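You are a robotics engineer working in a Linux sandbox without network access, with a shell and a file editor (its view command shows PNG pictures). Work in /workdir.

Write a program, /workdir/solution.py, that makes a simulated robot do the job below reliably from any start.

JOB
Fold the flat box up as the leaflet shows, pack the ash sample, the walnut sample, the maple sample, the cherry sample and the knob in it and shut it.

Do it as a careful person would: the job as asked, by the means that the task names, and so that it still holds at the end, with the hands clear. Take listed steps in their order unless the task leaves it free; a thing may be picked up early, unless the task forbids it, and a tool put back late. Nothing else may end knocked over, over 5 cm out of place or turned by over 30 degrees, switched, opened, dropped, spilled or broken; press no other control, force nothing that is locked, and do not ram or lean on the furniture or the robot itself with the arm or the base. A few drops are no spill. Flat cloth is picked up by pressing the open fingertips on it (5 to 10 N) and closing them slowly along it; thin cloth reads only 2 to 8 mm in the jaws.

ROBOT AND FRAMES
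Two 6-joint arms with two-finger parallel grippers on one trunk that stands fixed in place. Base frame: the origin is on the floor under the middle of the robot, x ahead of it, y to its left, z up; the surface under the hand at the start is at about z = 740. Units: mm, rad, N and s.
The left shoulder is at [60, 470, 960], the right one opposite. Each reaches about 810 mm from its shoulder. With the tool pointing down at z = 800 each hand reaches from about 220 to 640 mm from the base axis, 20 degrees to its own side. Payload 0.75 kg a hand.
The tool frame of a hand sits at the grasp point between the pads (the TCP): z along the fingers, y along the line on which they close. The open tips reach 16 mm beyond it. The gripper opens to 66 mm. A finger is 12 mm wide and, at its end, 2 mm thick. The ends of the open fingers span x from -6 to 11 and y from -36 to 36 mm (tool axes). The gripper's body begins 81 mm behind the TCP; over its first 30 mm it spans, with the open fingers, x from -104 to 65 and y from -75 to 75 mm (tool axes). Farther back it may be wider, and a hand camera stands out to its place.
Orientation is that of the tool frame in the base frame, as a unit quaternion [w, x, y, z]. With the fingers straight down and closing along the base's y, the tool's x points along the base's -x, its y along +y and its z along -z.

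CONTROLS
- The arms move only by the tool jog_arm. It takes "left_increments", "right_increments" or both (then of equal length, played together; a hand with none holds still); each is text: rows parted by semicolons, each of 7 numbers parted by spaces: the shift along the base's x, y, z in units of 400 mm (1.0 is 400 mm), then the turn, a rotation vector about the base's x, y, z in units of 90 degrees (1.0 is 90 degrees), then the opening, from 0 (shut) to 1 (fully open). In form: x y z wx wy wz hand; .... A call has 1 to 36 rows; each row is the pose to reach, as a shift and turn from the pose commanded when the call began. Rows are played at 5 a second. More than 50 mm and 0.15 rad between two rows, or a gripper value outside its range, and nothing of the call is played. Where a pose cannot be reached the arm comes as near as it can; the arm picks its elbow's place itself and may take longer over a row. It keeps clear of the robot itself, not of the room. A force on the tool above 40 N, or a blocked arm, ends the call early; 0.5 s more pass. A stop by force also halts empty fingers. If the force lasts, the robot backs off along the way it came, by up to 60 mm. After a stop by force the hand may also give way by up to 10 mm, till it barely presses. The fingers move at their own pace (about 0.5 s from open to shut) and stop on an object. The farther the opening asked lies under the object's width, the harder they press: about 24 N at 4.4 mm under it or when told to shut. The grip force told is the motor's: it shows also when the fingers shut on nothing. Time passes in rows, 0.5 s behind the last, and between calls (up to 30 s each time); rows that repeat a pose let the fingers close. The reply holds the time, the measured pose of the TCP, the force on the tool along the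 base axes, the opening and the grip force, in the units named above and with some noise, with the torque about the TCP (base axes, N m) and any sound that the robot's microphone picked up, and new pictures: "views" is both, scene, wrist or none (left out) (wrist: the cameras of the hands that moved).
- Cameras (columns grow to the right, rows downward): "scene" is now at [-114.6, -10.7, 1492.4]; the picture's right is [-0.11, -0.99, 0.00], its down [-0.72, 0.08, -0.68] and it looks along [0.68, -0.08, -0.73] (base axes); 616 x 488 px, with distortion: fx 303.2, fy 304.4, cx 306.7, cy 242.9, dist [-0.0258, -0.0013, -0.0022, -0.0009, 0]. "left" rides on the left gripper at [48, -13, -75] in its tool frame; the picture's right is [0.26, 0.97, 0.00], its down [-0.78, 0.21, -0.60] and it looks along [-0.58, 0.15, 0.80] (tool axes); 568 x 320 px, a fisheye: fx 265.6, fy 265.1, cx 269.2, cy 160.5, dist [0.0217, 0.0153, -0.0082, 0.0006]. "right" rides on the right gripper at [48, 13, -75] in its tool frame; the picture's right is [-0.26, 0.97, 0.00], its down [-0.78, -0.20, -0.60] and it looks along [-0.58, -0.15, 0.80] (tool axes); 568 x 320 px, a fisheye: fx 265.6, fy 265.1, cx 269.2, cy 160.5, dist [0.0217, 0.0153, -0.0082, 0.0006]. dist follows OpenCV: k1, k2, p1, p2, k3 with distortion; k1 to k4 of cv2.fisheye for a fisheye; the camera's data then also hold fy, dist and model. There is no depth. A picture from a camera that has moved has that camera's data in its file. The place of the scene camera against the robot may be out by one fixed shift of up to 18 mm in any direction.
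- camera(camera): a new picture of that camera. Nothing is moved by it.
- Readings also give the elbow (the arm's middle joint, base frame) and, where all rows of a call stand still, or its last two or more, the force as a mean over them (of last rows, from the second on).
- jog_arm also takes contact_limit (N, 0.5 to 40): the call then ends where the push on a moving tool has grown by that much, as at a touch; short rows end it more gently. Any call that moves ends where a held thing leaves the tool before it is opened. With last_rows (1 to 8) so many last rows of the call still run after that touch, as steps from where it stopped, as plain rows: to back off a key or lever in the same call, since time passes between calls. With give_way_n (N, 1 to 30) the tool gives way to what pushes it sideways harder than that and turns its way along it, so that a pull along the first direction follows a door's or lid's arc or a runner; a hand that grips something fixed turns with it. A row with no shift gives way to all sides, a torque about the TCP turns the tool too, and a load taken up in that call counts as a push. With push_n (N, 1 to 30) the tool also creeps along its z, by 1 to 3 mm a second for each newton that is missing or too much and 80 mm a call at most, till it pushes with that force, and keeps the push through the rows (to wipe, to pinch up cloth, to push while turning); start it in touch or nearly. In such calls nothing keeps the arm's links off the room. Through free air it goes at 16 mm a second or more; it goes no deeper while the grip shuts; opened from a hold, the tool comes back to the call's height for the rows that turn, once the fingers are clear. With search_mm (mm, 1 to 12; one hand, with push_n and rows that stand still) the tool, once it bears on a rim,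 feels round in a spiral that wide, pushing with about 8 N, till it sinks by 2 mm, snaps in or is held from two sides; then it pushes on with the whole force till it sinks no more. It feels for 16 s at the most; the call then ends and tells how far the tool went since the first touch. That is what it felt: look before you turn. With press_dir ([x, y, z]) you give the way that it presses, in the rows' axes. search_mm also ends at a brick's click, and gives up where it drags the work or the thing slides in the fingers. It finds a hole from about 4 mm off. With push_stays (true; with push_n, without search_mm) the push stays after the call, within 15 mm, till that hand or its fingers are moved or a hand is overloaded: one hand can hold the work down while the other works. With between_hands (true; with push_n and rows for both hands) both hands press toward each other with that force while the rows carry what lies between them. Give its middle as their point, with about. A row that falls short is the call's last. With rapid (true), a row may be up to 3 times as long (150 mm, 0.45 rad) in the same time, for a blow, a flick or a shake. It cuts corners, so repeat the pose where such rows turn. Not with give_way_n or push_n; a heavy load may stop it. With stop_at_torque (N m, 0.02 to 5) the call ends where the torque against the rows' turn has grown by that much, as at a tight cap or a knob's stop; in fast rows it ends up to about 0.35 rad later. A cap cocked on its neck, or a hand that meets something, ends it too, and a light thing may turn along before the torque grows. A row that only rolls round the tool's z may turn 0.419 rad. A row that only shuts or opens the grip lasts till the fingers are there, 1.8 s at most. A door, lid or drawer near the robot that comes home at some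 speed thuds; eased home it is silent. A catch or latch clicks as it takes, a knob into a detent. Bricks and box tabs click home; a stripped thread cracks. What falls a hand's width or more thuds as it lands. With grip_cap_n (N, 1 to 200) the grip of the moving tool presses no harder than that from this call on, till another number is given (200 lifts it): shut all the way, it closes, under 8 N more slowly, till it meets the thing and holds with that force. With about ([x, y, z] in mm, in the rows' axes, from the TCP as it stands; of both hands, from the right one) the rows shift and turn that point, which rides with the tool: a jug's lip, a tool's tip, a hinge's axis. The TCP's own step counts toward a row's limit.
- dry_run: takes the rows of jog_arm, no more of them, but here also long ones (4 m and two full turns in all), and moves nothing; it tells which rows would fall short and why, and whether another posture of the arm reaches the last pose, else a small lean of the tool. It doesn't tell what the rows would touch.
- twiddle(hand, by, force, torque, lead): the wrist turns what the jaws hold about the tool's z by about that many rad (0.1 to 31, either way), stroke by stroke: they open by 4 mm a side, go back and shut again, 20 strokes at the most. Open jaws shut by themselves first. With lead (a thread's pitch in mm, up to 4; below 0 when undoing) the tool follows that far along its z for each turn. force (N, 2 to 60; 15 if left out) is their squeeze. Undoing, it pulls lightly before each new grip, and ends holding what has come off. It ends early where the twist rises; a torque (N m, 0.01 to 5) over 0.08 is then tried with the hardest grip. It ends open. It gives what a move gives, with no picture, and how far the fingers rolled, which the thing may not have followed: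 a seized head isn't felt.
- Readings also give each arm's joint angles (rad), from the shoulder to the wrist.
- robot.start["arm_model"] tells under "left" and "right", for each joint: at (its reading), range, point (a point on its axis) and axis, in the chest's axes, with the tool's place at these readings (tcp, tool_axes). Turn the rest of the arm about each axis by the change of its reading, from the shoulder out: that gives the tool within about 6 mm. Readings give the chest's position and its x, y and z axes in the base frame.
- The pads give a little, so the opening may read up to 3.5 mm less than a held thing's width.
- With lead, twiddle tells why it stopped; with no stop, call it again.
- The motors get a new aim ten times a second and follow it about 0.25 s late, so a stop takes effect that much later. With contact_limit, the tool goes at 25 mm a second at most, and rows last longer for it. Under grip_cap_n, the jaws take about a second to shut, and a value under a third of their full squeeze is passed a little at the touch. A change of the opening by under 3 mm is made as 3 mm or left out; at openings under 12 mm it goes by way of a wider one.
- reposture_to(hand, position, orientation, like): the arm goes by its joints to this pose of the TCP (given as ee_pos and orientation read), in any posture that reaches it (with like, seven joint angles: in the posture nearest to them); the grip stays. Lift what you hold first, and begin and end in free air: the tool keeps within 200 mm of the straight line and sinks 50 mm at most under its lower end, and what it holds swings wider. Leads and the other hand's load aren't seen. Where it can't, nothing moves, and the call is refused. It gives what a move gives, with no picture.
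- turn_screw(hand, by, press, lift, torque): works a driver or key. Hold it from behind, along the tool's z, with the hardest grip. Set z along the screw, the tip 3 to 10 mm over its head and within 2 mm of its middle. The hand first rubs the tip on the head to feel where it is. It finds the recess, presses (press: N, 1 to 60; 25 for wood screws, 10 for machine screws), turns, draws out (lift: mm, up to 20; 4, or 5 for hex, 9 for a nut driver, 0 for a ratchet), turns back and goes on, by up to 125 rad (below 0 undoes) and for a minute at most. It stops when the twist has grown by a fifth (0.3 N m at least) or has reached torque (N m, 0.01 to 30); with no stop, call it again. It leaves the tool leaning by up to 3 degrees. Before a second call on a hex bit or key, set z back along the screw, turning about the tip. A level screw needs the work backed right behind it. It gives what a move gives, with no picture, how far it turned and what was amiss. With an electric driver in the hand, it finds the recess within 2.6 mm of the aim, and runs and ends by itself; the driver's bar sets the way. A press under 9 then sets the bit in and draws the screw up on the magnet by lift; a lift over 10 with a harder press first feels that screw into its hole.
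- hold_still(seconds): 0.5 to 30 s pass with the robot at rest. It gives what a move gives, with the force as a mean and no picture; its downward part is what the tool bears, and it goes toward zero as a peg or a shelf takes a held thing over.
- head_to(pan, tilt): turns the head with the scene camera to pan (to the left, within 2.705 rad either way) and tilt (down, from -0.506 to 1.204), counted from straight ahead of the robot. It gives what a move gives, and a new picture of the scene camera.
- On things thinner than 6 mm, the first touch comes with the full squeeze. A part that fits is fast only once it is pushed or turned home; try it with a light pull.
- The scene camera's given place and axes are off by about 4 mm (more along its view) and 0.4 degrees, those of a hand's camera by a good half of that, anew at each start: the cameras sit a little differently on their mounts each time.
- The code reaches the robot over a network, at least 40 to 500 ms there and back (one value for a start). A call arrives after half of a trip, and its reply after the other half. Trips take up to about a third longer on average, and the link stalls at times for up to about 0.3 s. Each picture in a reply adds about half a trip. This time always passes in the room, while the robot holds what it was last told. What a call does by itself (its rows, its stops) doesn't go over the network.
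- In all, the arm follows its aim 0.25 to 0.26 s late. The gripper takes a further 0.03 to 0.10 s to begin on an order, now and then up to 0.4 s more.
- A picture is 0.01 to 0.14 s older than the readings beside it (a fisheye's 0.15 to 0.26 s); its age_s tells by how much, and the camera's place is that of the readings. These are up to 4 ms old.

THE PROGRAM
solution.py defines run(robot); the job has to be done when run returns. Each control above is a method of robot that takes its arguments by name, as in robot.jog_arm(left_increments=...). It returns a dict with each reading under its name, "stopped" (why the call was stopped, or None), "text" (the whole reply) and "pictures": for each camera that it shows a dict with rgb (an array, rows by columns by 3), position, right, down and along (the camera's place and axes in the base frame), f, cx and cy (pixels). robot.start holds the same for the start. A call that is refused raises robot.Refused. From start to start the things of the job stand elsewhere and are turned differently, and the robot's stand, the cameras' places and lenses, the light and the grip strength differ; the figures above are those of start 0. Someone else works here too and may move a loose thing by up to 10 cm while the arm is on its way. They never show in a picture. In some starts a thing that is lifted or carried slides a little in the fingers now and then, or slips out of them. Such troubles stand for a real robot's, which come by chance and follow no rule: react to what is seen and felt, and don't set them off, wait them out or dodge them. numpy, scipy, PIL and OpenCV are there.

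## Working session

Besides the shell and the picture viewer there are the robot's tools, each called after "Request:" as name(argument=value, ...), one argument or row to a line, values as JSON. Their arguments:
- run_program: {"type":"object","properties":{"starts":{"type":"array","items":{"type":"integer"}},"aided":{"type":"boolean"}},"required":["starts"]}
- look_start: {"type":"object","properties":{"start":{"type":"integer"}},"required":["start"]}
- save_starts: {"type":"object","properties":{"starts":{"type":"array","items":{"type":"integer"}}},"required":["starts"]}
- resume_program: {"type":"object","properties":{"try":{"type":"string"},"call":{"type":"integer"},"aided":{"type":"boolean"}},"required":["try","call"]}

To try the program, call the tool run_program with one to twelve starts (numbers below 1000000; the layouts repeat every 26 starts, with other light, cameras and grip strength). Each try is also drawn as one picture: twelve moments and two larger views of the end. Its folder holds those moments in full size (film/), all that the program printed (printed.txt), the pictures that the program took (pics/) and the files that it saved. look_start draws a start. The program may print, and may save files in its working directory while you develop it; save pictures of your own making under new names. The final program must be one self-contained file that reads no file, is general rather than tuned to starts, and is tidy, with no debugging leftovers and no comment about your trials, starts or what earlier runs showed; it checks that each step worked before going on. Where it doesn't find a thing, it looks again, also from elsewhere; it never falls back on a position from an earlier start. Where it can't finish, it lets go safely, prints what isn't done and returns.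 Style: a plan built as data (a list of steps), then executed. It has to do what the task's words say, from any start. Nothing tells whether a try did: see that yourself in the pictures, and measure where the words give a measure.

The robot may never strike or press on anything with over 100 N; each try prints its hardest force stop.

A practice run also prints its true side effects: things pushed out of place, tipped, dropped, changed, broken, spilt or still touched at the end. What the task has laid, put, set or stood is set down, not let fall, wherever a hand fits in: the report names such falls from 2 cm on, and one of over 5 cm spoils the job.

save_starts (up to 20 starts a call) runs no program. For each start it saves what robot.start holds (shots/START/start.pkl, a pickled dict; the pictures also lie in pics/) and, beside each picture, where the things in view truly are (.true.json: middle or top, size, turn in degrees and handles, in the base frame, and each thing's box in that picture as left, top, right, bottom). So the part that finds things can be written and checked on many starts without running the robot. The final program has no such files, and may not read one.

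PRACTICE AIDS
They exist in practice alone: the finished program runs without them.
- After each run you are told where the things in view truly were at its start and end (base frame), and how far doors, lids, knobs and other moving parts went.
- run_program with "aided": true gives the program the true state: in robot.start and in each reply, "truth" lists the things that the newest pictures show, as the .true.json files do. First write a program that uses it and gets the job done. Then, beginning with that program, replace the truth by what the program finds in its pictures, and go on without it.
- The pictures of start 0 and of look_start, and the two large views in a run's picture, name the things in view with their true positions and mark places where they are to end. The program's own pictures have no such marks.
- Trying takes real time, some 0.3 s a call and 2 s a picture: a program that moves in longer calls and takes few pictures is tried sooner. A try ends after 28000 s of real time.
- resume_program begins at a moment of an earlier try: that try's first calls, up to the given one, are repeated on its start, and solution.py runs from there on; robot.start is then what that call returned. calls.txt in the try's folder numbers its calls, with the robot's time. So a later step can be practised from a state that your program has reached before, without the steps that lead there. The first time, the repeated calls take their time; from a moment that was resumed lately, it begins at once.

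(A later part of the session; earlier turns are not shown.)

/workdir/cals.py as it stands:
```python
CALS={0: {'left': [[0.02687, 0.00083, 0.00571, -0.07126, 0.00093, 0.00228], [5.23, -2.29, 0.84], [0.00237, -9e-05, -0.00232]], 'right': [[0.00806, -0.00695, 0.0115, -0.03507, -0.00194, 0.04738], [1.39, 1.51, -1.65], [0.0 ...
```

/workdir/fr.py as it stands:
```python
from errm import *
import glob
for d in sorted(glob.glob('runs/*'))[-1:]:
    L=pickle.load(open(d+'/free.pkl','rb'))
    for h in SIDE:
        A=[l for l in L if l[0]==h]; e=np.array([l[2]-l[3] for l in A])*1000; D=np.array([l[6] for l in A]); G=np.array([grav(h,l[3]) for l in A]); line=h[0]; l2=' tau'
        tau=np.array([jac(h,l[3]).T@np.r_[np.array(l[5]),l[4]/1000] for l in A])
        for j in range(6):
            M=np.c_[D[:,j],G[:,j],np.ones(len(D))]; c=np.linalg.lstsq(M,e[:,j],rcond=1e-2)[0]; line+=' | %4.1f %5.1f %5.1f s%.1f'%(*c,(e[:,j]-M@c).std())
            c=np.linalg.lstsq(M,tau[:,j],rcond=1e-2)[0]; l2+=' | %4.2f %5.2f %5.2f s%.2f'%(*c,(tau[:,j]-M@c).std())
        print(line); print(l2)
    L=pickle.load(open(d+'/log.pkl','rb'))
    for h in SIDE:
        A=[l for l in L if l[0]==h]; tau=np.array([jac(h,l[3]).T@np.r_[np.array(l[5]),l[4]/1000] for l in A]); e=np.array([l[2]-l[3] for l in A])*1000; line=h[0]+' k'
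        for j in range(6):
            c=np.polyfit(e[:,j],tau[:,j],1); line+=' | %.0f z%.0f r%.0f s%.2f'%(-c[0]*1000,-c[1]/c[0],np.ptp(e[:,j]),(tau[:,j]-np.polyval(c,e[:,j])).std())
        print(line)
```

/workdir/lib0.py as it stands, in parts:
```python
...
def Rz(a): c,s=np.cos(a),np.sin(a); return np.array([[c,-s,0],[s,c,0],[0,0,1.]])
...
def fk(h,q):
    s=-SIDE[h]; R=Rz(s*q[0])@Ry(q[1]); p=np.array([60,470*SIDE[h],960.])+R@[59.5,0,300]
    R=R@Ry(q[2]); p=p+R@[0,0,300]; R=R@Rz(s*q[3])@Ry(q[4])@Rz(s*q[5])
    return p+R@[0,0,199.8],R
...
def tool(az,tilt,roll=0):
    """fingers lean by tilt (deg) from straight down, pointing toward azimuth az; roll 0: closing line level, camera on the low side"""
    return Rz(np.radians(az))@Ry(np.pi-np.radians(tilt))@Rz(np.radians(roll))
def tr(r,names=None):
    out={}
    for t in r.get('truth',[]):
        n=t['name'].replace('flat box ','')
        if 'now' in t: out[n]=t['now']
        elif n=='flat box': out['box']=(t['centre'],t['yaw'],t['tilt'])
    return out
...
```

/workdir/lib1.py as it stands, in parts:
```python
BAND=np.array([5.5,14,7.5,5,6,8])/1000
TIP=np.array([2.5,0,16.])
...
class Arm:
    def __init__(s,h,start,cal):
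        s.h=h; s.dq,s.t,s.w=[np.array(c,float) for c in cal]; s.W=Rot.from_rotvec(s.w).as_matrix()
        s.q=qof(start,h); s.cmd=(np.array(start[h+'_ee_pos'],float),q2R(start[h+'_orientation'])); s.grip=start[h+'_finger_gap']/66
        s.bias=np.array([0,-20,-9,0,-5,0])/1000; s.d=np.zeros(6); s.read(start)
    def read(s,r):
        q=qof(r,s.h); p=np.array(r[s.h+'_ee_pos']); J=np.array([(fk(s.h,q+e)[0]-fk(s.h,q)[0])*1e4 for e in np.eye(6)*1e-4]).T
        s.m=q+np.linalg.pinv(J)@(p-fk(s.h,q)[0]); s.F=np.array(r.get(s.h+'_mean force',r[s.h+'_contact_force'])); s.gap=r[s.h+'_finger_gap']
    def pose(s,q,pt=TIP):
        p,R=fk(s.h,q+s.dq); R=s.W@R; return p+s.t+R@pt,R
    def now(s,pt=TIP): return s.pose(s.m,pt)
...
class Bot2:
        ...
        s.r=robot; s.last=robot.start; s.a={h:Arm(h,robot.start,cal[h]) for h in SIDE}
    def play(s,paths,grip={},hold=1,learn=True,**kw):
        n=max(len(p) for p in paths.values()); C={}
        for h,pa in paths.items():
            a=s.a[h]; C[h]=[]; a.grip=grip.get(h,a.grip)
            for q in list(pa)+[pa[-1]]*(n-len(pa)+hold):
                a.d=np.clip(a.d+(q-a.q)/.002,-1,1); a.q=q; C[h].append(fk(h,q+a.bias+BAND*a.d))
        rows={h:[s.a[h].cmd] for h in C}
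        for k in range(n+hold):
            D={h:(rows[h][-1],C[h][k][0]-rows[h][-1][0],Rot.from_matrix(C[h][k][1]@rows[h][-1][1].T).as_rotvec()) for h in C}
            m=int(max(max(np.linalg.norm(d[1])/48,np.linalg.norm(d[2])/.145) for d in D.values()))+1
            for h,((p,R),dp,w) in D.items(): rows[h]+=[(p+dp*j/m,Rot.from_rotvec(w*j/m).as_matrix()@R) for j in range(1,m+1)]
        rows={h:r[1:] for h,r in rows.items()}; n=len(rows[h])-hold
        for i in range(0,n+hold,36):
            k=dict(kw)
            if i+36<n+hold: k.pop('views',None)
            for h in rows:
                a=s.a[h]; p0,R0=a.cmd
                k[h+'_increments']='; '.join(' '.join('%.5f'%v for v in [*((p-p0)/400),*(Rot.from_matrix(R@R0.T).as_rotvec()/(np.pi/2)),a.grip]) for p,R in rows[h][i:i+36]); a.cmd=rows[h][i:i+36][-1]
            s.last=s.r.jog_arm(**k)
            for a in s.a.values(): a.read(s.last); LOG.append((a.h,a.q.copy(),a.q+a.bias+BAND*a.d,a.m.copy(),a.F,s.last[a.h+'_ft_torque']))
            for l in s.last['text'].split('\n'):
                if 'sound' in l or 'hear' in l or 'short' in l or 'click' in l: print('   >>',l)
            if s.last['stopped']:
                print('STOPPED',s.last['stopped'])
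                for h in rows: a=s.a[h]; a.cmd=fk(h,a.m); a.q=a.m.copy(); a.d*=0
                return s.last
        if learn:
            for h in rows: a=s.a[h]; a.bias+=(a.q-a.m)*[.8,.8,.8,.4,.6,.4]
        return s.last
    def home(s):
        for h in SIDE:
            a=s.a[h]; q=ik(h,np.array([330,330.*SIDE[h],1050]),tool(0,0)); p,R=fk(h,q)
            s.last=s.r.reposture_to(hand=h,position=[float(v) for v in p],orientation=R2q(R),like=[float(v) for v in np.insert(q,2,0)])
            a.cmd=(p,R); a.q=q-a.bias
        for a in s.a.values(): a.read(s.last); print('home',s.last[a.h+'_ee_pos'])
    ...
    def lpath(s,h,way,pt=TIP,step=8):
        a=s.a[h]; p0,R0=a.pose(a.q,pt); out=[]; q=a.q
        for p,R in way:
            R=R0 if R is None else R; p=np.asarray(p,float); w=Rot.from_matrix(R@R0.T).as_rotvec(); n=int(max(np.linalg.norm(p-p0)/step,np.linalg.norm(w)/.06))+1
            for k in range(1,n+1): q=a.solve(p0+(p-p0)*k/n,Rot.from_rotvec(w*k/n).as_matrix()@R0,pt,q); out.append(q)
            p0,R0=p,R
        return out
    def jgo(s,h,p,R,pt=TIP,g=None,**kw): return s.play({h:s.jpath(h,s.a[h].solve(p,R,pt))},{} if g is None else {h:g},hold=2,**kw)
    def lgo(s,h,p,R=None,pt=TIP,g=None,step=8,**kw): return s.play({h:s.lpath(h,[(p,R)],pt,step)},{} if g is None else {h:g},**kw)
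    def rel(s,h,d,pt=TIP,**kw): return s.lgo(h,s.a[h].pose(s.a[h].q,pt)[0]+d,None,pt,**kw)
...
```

Request:
run_program(
  starts=[21],
  aided=true,
)

```text
start 21: the program ran to its end; ended at 243 s after 113 calls; force stops 0; side effects: none; picture: runs/011_start21/film.png
truly, at the start (base frame, mm): flat box middle [431.0, -215.0, 741.0], turned -179.0 degrees; ash sample middle [331.0, 35.0, 749.0], turned -56.0 degrees; flat box inside top [432.0, -216.0, 743.0], turned -179.0 degrees; walnut sample middle [426.0, 51.0, 749.0], turned -94.0 degrees; maple sample middle [598.0, 55.0, 749.0], turned -74.0 degrees; cherry sample middle [415.0, 126.0, 749.0], turned -91.0 degrees; knob middle [515.0, 127.0, 754.0], turned -86.0 degrees; flat box right front ear middle [313.0, -98.0, 741.0], turned to -0.0 degrees (shut 90.0, open 0.0); flat box front wall middle [430.0, -97.0, 741.0], turned to -0.0 degrees (shut 90.0, open 0.0); flat box wall top middle [430.0, -68.0, 741.0], turned to -0.0 degrees (shut 90.0, open 0.0); flat box right side middle [314.0, -216.0, 741.0], turned to 0.0 degrees (shut 90.0, open 0.0); flat box inner wall middle [429.0, -40.0, 741.0], turned to -0.0 degrees (shut 90.0, open 0.0); flat box left front ear middle [547.0, -96.0, 741.0], turned to -0.0 degrees (shut 90.0, open 0.0); flat box right back ear middle [316.0, -333.0, 741.0], turned to 0.0 degrees (shut 90.0, open 0.0); flat box left side middle [549.0, -213.0, 741.0], turned to 0.0 degrees (shut 90.0, open 0.0); flat box back wall middle [433.0, -332.0, 741.0], turned to -0.0 degrees (shut 90.0, open 0.0)
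truly, at the end (base frame, mm): flat box middle [431.0, -215.0, 741.0], turned -179.0 degrees; ash sample middle [331.0, 35.0, 749.0], turned -56.0 degrees; flat box inside top [432.0, -216.0, 743.0], turned -179.0 degrees; walnut sample middle [426.0, 51.0, 749.0], turned -94.0 degrees; maple sample middle [598.0, 55.0, 749.0], turned -74.0 degrees; cherry sample middle [415.0, 126.0, 749.0], turned -91.0 degrees; knob middle [515.0, 127.0, 754.0], turned -86.0 degrees; flat box left lid wing middle [541.0, -446.0, 741.0], turned to 0.0 degrees (shut 90.0, open 0.0); flat box lid flap middle [435.0, -551.0, 741.0], turned to 0.0 degrees (shut 90.0, open 0.0); flat box lid middle [434.0, -444.0, 741.0], turned to 0.0 degrees (shut 90.0, open 0.0); flat box left back ear middle [550.0, -330.0, 741.0], turned to 0.0 degrees (shut 90.0, open 0.0); duct tape middle [837.0, -730.0, 764.0], turned -42.0 degrees; flat box back wall middle [433.0, -332.0, 741.0], turned to -0.0 degrees (shut 90.0, open 0.0); flat box right lid wing middle [327.0, -448.0, 741.0], turned to 0.0 degrees (shut 90.0, open 0.0); leaflet middle [770.0, -233.0, 873.0], turned -101.0 degrees; flat box inner wall middle [429.0, -40.0, 741.0], turned to -0.0 degrees (shut 90.0, open 0.0)
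truly, parts that move: flat box right front ear turns from 90 (shut) to 0 (open) degrees: -0 at the start, -0 to -0 on the way, -0 at the end; flat box front wall turns from 90 (shut) to 0 (open) degrees: -0 at the start, -0 to -0 on the way, -0 at the end; flat box wall top turns from 90 (shut) to 0 (open) degrees: -0 at the start, -0 to -0 on the way, -0 at the end; flat box right side turns from 90 (shut) to 0 (open) degrees: 0 at the start, 0 to 0 on the way, 0 at the end; flat box inner wall turns from 90 (shut) to 0 (open) degrees: -0 at the start, -0 to -0 on the way, -0 at the end; flat box left front ear turns from 90 (shut) to 0 (open) degrees: -0 at the start, -0 to -0 on the way, -0 at the end; flat box right back ear turns from 90 (shut) to 0 (open) degrees: 0 at the start, 0 to 0 on the way, 0 at the end; flat box left side turns from 90 (shut) to 0 (open) degrees: 0 at the start, 0 to 0 on the way, 0 at the end
home [331.4, 331.1, 1043.3]
home [330.5, -328.3, 1044.4]
home [327.8, 330.3, 1039.1]
home [332.6, -330.5, 1043.8]
touch right [ 619.3 -559.8  742.4] aim [ 620. -560.  733.] F [-10.5   0.2  16.7] 0.9
touch left [328.9 280.3 741.3] aim [330.  280.  737.5] F [-6.5  5.2 18.4] 1.6
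```

```bash
cd /workdir; sed -i 's/\[-2:\]:/[-1:]:/' fr.py; python3 fr.py
```

```text
l |  5.1   0.0   0.1 s2.2 | 12.1  -1.8  -5.8 s3.1 |  6.5  -0.1  -9.2 s4.9 |  2.6 -15.4  -0.5 s3.1 |  2.3  -1.0  -1.8 s3.3 |  4.0 -53.4   1.2 s4.2
 tau | -0.13  0.00  0.02 s0.15 | -0.41 -0.02  0.48 s0.40 | -0.79 -0.27  1.06 s0.38 | -0.04  0.37  0.02 s0.09 | -0.08  0.15  0.10 s0.52 | -0.04  0.19  0.01 s0.02
r |  5.9   0.0   0.6 s2.2 |  9.8  -2.0  -2.7 s3.6 |  8.6   0.6 -11.8 s4.6 |  3.4 -20.6   1.6 s4.0 |  1.4 -19.6   0.9 s3.7 |  5.1 -22.6   0.8 s5.2
 tau | -0.18  0.00  0.01 s0.12 | -0.39  0.07 -0.34 s0.45 | -0.81 -0.45  1.65 s0.41 | -0.02 -0.18  0.01 s0.12 | 0.06 -0.67  0.01 s0.53 | -0.03 -0.57 -0.00 s0.03
l k | 62 z1 r52 s0.20 | 210 z-12 r47 s0.72 | 203 z-3 r35 s0.69 | 1 z-43 r65 s0.09 | 69 z-1 r41 s0.36 | 1 z4 r73 s0.06
r k | 65 z-1 r54 s0.27 | 248 z-16 r49 s1.14 | 141 z-12 r30 s0.90 | 24 z-2 r21 s0.11 | 78 z2 r51 s0.44 | 4 z-5 r20 s0.04
```

```bash
cd /workdir
python3 - <<'E'
s=open('lib1.py').read()
s=s.replace("BAND=np.array([5.5,14,7.5,5,6,8])/1000","BAND=np.array([5.5,11,7.5,3,2,4.5])/1000; KP=np.array([65,265,227,15,72,10.])")
s=s.replace("np.array([0,-20,-9,0,-5,0])/1000;","np.array([0,-17,-9,0,-3,0])/1000; s.f=np.zeros(3);")
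s=s.replace("    def pose(s,q,pt=TIP):","""    def give(s,q,f):
        J=np.array([(s.pose(q+e)[0]-s.pose(q)[0])*10 for e in np.eye(6)*1e-4]); return J@f/KP
    def pose(s,q,pt=TIP):""")
s=s.replace("grip={},hold=1,learn=True,**kw):","grip={},hold=1,learn=True,force={},**kw):")
s=s.replace("""            for q in list(pa)+[pa[-1]]*(n-len(pa)+hold):
                a.d=np.clip(a.d+(q-a.q)/.002,-1,1); a.q=q; C[h].append(fk(h,q+a.bias+BAND*a.d))""","""            f0=a.f; f1=np.array(force.get(h,f0),float)
            for k,q in enumerate(list(pa)+[pa[-1]]*(n-len(pa)+hold)):
                a.f=f0+(f1-f0)*min((k+1)/n,1); a.d=np.clip(a.d+(q-a.q)/.002,-1,1); a.q=q; C[h].append(fk(h,q+a.bias+BAND*a.d+a.give(q,a.f)))""")
s+="""    def press(s,h,f,n=4,**kw): return s.play({h:[s.a[h].q]*n},force={h:f},learn=False,**kw)
"""
open('lib1.py','w').write(s)
E
cat > e5.py <<'E'
def run(robot):
    b=Bot2(robot,CALS[21]); r=b.a['right']; l=b.a['left']; b.home()
    def box():
        nonlocal o,yaw,B
        t=tr(robot.camera(camera='scene'))['box']; o=np.array([*t[0][:2],740.]); yaw=t[1]+180; B=Rz(np.radians(yaw))
    o=yaw=B=None; box(); W=lambda *p:o+B@p
    pt=TIP+[0,-33,0]
    def rep(): t=tr(b.last); print((r.now(pt)[0]-o)@B,r.F,l.F,t['box'][0],t.get('right back ear'),t.get('right side'))
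    b.jgo('right',(380,-450,900),tool(0,0)); RL=tool(-70,35,0)
    b.jgo('left',W(-117,60,100),RL,g=0); b.lgo('left',W(-117,60,18),RL,step=20); b.rel('left',[0,0,-4]); b.rel('left',[0,0,-10],learn=False,step=3); rep(); b.press('left',[0,0,-12]); rep(); print(l.now()[0]-W(-117,60,0)); box()
    R=tool(90+yaw,15,90); print(R[:,1])
    b.jgo('right',W(-115,-152,100),R,pt,g=1); b.lgo('right',W(-115,-152,12),R,pt,step=20); b.lgo('right',W(-115,-152,6),R,pt,step=3); rep()
    b.lgo('right',W(-115,-152,0),R,pt,step=2,learn=False,force={'right':[0,0,-3]}); rep(); robot.camera(camera='right')
    b.lgo('right',W(-115,-147.5,0),R,pt,step=2,learn=False,force={'right':B@[0,5,-3]}); rep()
    b.press('right',B@[0,5,0],6); rep()
    arc=lambda a,r_:W(-115,-88.3-r_*np.cos(np.radians(a)),r_*np.sin(np.radians(a)))
    for a in (3,8,15,25,35): b.lgo('right',arc(a,59),None,pt,learn=False,step=1); rep()
    b.press('right',[0,0,0]); b.lgo('right',arc(25,66),None,pt,learn=False); rep(); b.lgo('right',arc(0,66)+[0,0,3],None,pt); rep(); robot.camera(camera='right')
    if tr(b.last)['right back ear']<3: return
    for top in (45,70,90,110,130,150):
        a0=tr(b.last).get('right back ear'); a0=max(a0-15,3)
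        b.lgo('right',arc(a0,62),None,pt,step=4)
        b.play({'right':b.lpath('right',[(arc(a,r_),tool(90+yaw,np.clip(a-70,15,55),90)) for a,r_ in zip(np.linspace(a0,top-4,8),[54,48,44,42,42,42,42,42])],pt,step=4)},learn=False,hold=3,views='wrist' if top in(90,150) else 'none'); print('push',top,end=' '); rep()
        b.play({'right':b.lpath('right',[(arc(a,46),tool(90+yaw,np.clip(a-70,15,55),90)) for a in np.linspace(top,max(top-80,5),8)],pt,step=4)},hold=3); print('  free',end=' '); rep()
    for k in range(3): b.last=robot.hold_still(seconds=10); rep()
    robot.camera(camera='right')
E
cat lib0.py lib1.py cals.py e5.py > solution.py
```

```text
(no output)
```

Request:
run_program(
  starts=[21],
  aided=true,
)

```text
start 21: the program ran to its end; ended at 158 s after 48 calls; force stops 0; side effects: sample box right side is still touched; picture: runs/012_start21/film.png
truly, at the start (base frame, mm): flat box middle [431.0, -215.0, 741.0], turned -179.0 degrees; ash sample middle [331.0, 35.0, 749.0], turned -56.0 degrees; flat box inside top [432.0, -216.0, 743.0], turned -179.0 degrees; walnut sample middle [426.0, 51.0, 749.0], turned -94.0 degrees; maple sample middle [598.0, 55.0, 749.0], turned -74.0 degrees; cherry sample middle [415.0, 126.0, 749.0], turned -91.0 degrees; knob middle [515.0, 127.0, 754.0], turned -86.0 degrees; flat box right front ear middle [313.0, -98.0, 741.0], turned to -0.0 degrees (shut 90.0, open 0.0); flat box front wall middle [430.0, -97.0, 741.0], turned to -0.0 degrees (shut 90.0, open 0.0); flat box wall top middle [430.0, -68.0, 741.0], turned to -0.0 degrees (shut 90.0, open 0.0); flat box right side middle [314.0, -216.0, 741.0], turned to 0.0 degrees (shut 90.0, open 0.0); flat box inner wall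 middle [429.0, -40.0, 741.0], turned to -0.0 degrees (shut 90.0, open 0.0); flat box left front ear middle [547.0, -96.0, 741.0], turned to -0.0 degrees (shut 90.0, open 0.0); flat box right back ear middle [316.0, -333.0, 741.0], turned to 0.0 degrees (shut 90.0, open 0.0); flat box left side middle [549.0, -213.0, 741.0], turned to 0.0 degrees (shut 90.0, open 0.0); flat box back wall middle [433.0, -332.0, 741.0], turned to -0.0 degrees (shut 90.0, open 0.0)
truly, at the end (base frame, mm): flat box middle [433.0, -215.0, 742.0], turned -179.0 degrees; ash sample middle [331.0, 35.0, 749.0], turned -56.0 degrees; flat box inside top [433.0, -217.0, 743.0], turned -179.0 degrees; walnut sample middle [426.0, 51.0, 749.0], turned -94.0 degrees; maple sample middle [598.0, 55.0, 749.0], turned -74.0 degrees; cherry sample middle [415.0, 126.0, 749.0], turned -91.0 degrees; knob middle [515.0, 127.0, 754.0], turned -86.0 degrees; flat box right back ear middle [318.0, -308.0, 770.0], turned to 83.8 degrees (shut 90.0, open 0.0); flat box right front ear middle [314.0, -100.0, 742.0], turned to 0.1 degrees (shut 90.0, open 0.0); flat box right side middle [316.0, -217.0, 741.0], turned to -0.0 degrees (shut 90.0, open 0.0); flat box front wall middle [431.0, -98.0, 742.0], turned to 0.0 degrees (shut 90.0, open 0.0); flat box back wall middle [435.0, -332.0, 742.0], turned to -0.0 degrees (shut 90.0, open 0.0); flat box wall top middle [430.0, -69.0, 742.0], turned to -0.0 degrees (shut 90.0, open 0.0); flat box inner wall middle [430.0, -40.0, 742.0], turned to -0.0 degrees (shut 90.0, open 0.0); flat box right lid wing middle [330.0, -449.0, 741.0], turned to 0.0 degrees (shut 90.0, open 0.0); flat box lid middle [437.0, -444.0, 742.0], turned to 0.0 degrees (shut 90.0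, open 0.0)
truly, parts that move: flat box right front ear turns from 90 (shut) to 0 (open) degrees: -0 at the start, -0 to 0.1 on the way, 0.1 at the end; flat box front wall turns from 90 (shut) to 0 (open) degrees: -0 at the start, -0 to -0 on the way, 0 at the end; flat box wall top turns from 90 (shut) to 0 (open) degrees: -0 at the start, -0 to -0 on the way, -0 at the end; flat box right side turns from 90 (shut) to 0 (open) degrees: 0 at the start, 0 to 0 on the way, -0 at the end; flat box inner wall turns from 90 (shut) to 0 (open) degrees: -0 at the start, -0 to -0 on the way, -0 at the end; flat box left front ear turns from 90 (shut) to 0 (open) degrees: -0 at the start, -0 to -0 on the way, -0 at the end; flat box right back ear turns from 90 (shut) to 0 (open) degrees: 0 at the start, 0 to 151.9 on the way, 83.8 at the end; flat box left side turns from 90 (shut) to 0 (open) degrees: 0 at the start, 0 to 0 on the way, 0 at the end
 [-0.9  2.2 16.3] [432.0, -215.0, 742.0] 0.0 -0.0
[ 1.1 -2.2  6.5]
[-0.   1.   0.3]
[-114.7 -150.2    6.1] [0.6 0.7 1.3] [-2.2  2.  15.5] [432.0, -215.0, 742.0] 0.0 -0.0
[-116.6 -151.3   -0.7] [ 0.1 -0.8  6.8] [-0.5  0.3 14.8] [432.0, -216.0, 742.0] 0.0 -0.0
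[-115.9 -149.    -0.9] [ -4.3 -10.1   8.5] [-2.4  0.9 15.6] [432.0, -216.0, 742.0] 0.0 -0.0
[-115.7 -148.5   -0.9] [ -4.4 -12.7   5.3] [-2.9  3.9 16.9] [432.0, -215.0, 742.0] -0.0 -0.0
[-115.2 -148.4    1.7] [ -1.1 -11.1  -3.6] [-1.7  4.9 16.7] [432.0, -215.0, 742.0] 2.5 -0.0
[-115.3 -148.2    7.2] [ -1.1 -11.2  -2.3] [-2.   3.5 17.2] [432.0, -215.0, 742.0] 8.1 -0.0
[-115.1 -146.7   15.1] [ -1.7 -10.   -1.2] [-0.9  2.5 15.9] [432.0, -215.0, 742.0] 16.0 -0.0
[-115.2 -142.4   26.1] [-2.3 -9.6  0.3] [-0.6  2.2 16. ] [432.0, -215.0, 742.0] 27.8 -0.0
[-114.1 -136.    36. ] [-1.7 -7.4  2.1] [-2.   1.3 17.5] [433.0, -214.0, 742.0] 39.3 -0.0
[-115.  -148.3   26.7] [1.2 0.8 1.3] [-1.7  1.3 14.9] [433.0, -214.0, 742.0] 15.9 -0.0
[-114.3 -154.3    2.3] [0.  2.  2.2] [ 0.1  1.5 14.8] [433.0, -214.0, 742.0] 15.9 -0.0
push 45 [-115.1 -120.3   29.2] [ 0.1 -1.2 -3.4] [-1.  1. 15.] [433.0, -215.0, 742.0] 53.6 -0.0
  free [-115.4 -134.4    4.7] [0.6 0.3 1.9] [-1.2  0.8 14.8] [433.0, -215.0, 742.0] 28.6 -0.0
push 70 [-114.4 -105.3   38.5] [-0.7 -1.6 -3. ] [-0.8  0.9 14.1] [433.0, -215.0, 742.0] 71.9 -0.0
  free [-114.6 -133.8    2.7] [0.2 0.8 1.6] [-0.7  0.4 14.2] [433.0, -215.0, 742.0] 36.4 -0.0
push 90 [-115.5  -91.5   42.5] [-1.3 -1.7 -1.5] [-0.7  0.5 14.1] [433.0, -215.0, 742.0] 90.8 -0.0
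  free [-115.9 -134.3    7.1] [0.6 0.9 1.6] [-0.7  0.2 14. ] [433.0, -215.0, 742.0] 47.1 -0.0
push 110 [-113.3  -78.    40. ] [0.4 0.1 1.9] [-0.6  0.4 14.5] [433.0, -215.0, 742.0] 109.1 -0.0
  free [-114.1 -127.9   22.5] [0.6 0.8 1.4] [-0.3  0.  14.3] [433.0, -215.0, 742.0] 58.7 -0.0
push 130 [-113.3  -65.5   33.2] [ 0.6 -0.1  1. ] [-1.   0.3 14.2] [433.0, -215.0, 742.0] 129.3 -0.0
  free [-115.1 -117.9   34.9] [0.6 0.5 1.8] [-0.5  0.2 14. ] [433.0, -215.0, 742.0] 70.4 -0.0
push 150 [-112.5  -55.7   21.9] [-1.8 -1.5  2.5] [-0.6 -0.2 13.8] [433.0, -215.0, 742.0] 151.9 -0.0
  free [-113.1 -103.5   42.8] [ 1.1  1.  -0.7] [-0.4 -0.  13.9] [433.0, -215.0, 742.0] 83.8 -0.0
[-113.1 -103.5   42.8] [ 1.1  1.  -0.7] [-0.4 -0.  13.9] [433.0, -215.0, 742.0] 83.8 -0.0
[-113.1 -103.5   42.8] [ 1.1  1.  -0.7] [-0.4 -0.  13.9] [433.0, -215.0, 742.0] 83.8 -0.0
[-113.1 -103.5   42.8] [ 1.1  1.  -0.7] [-0.4 -0.  13.9] [433.0, -215.0, 742.0] 83.8 -0.0
```

```bash
cd /workdir; head -c 1500 $(ls -d runs/* | tail -1)/printed.txt
```

```text
home [331.0, 330.3, 1043.5]
home [330.3, -327.7, 1044.1]
[ -55.2 -268.5  161.1] [0.3 0.9 1.5] [-2.4  4.4  2.6] [432.0, -215.0, 742.0] 0.0 -0.0
[ -55.2 -268.5  161.1] [0.4 0.7 1.5] [-0.9  2.2 16.3] [432.0, -215.0, 742.0] 0.0 -0.0
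[ 1.1 -2.2  6.5]
[-0.   1.   0.3]
[-114.7 -150.2    6.1] [0.6 0.7 1.3] [-2.2  2.  15.5] [432.0, -215.0, 742.0] 0.0 -0.0
[-116.6 -151.3   -0.7] [ 0.1 -0.8  6.8] [-0.5  0.3 14.8] [432.0, -216.0, 742.0] 0.0 -0.0
[-115.9 -149.    -0.9] [ -4.3 -10.1   8.5] [-2.4  0.9 15.6] [432.0, -216.0, 742.0] 0.0 -0.0
[-115.7 -148.5   -0.9] [ -4.4 -12.7   5.3] [-2.9  3.9 16.9] [432.0, -215.0, 742.0] -0.0 -0.0
[-115.2 -148.4    1.7] [ -1.1 -11.1  -3.6] [-1.7  4.9 16.7] [432.0, -215.0, 742.0] 2.5 -0.0
[-115.3 -148.2    7.2] [ -1.1 -11.2  -2.3] [-2.   3.5 17.2] [432.0, -215.0, 742.0] 8.1 -0.0
[-115.1 -146.7   15.1] [ -1.7 -10.   -1.2] [-0.9  2.5 15.9] [432.0, -215.0, 742.0] 16.0 -0.0
[-115.2 -142.4   26.1] [-2.3 -9.6  0.3] [-0.6  2.2 16. ] [432.0, -215.0, 742.0] 27.8 -0.0
[-114.1 -136.    36. ] [-1.7 -7.4  2.1] [-2.   1.3 17.5] [433.0, -214.0, 742.0] 39.3 -0.0
[-115.  -148.3   26.7] [1.2 0.8 1.3] [-1.7  1.3 14.9] [433.0, -214.0, 742.0] 15.9 -0.0
[-114.3 -154.3    2.3] [0.  2.  2.2] [ 0.1  1.5 14.8] [433.0, -214.0, 742.0] 15.9 -0.0
push 45 [-115.1 -120.3   29.2] [ 0.1 -1.2 -3.4] [-1.  1. 15.] [433.0, -215.0, 742.0] 53.6 -0.0
  free [-115.4 -134.4    4.7] [0.6 0.3 1.9] [-1.2  0.8 14.8] [433.0, -215.0, 742.0] 28.6 -0.0
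push 70 [-114.4 -105.3   38.5] [-0.7 -1.6 -3. ] [-0.8  0.
```

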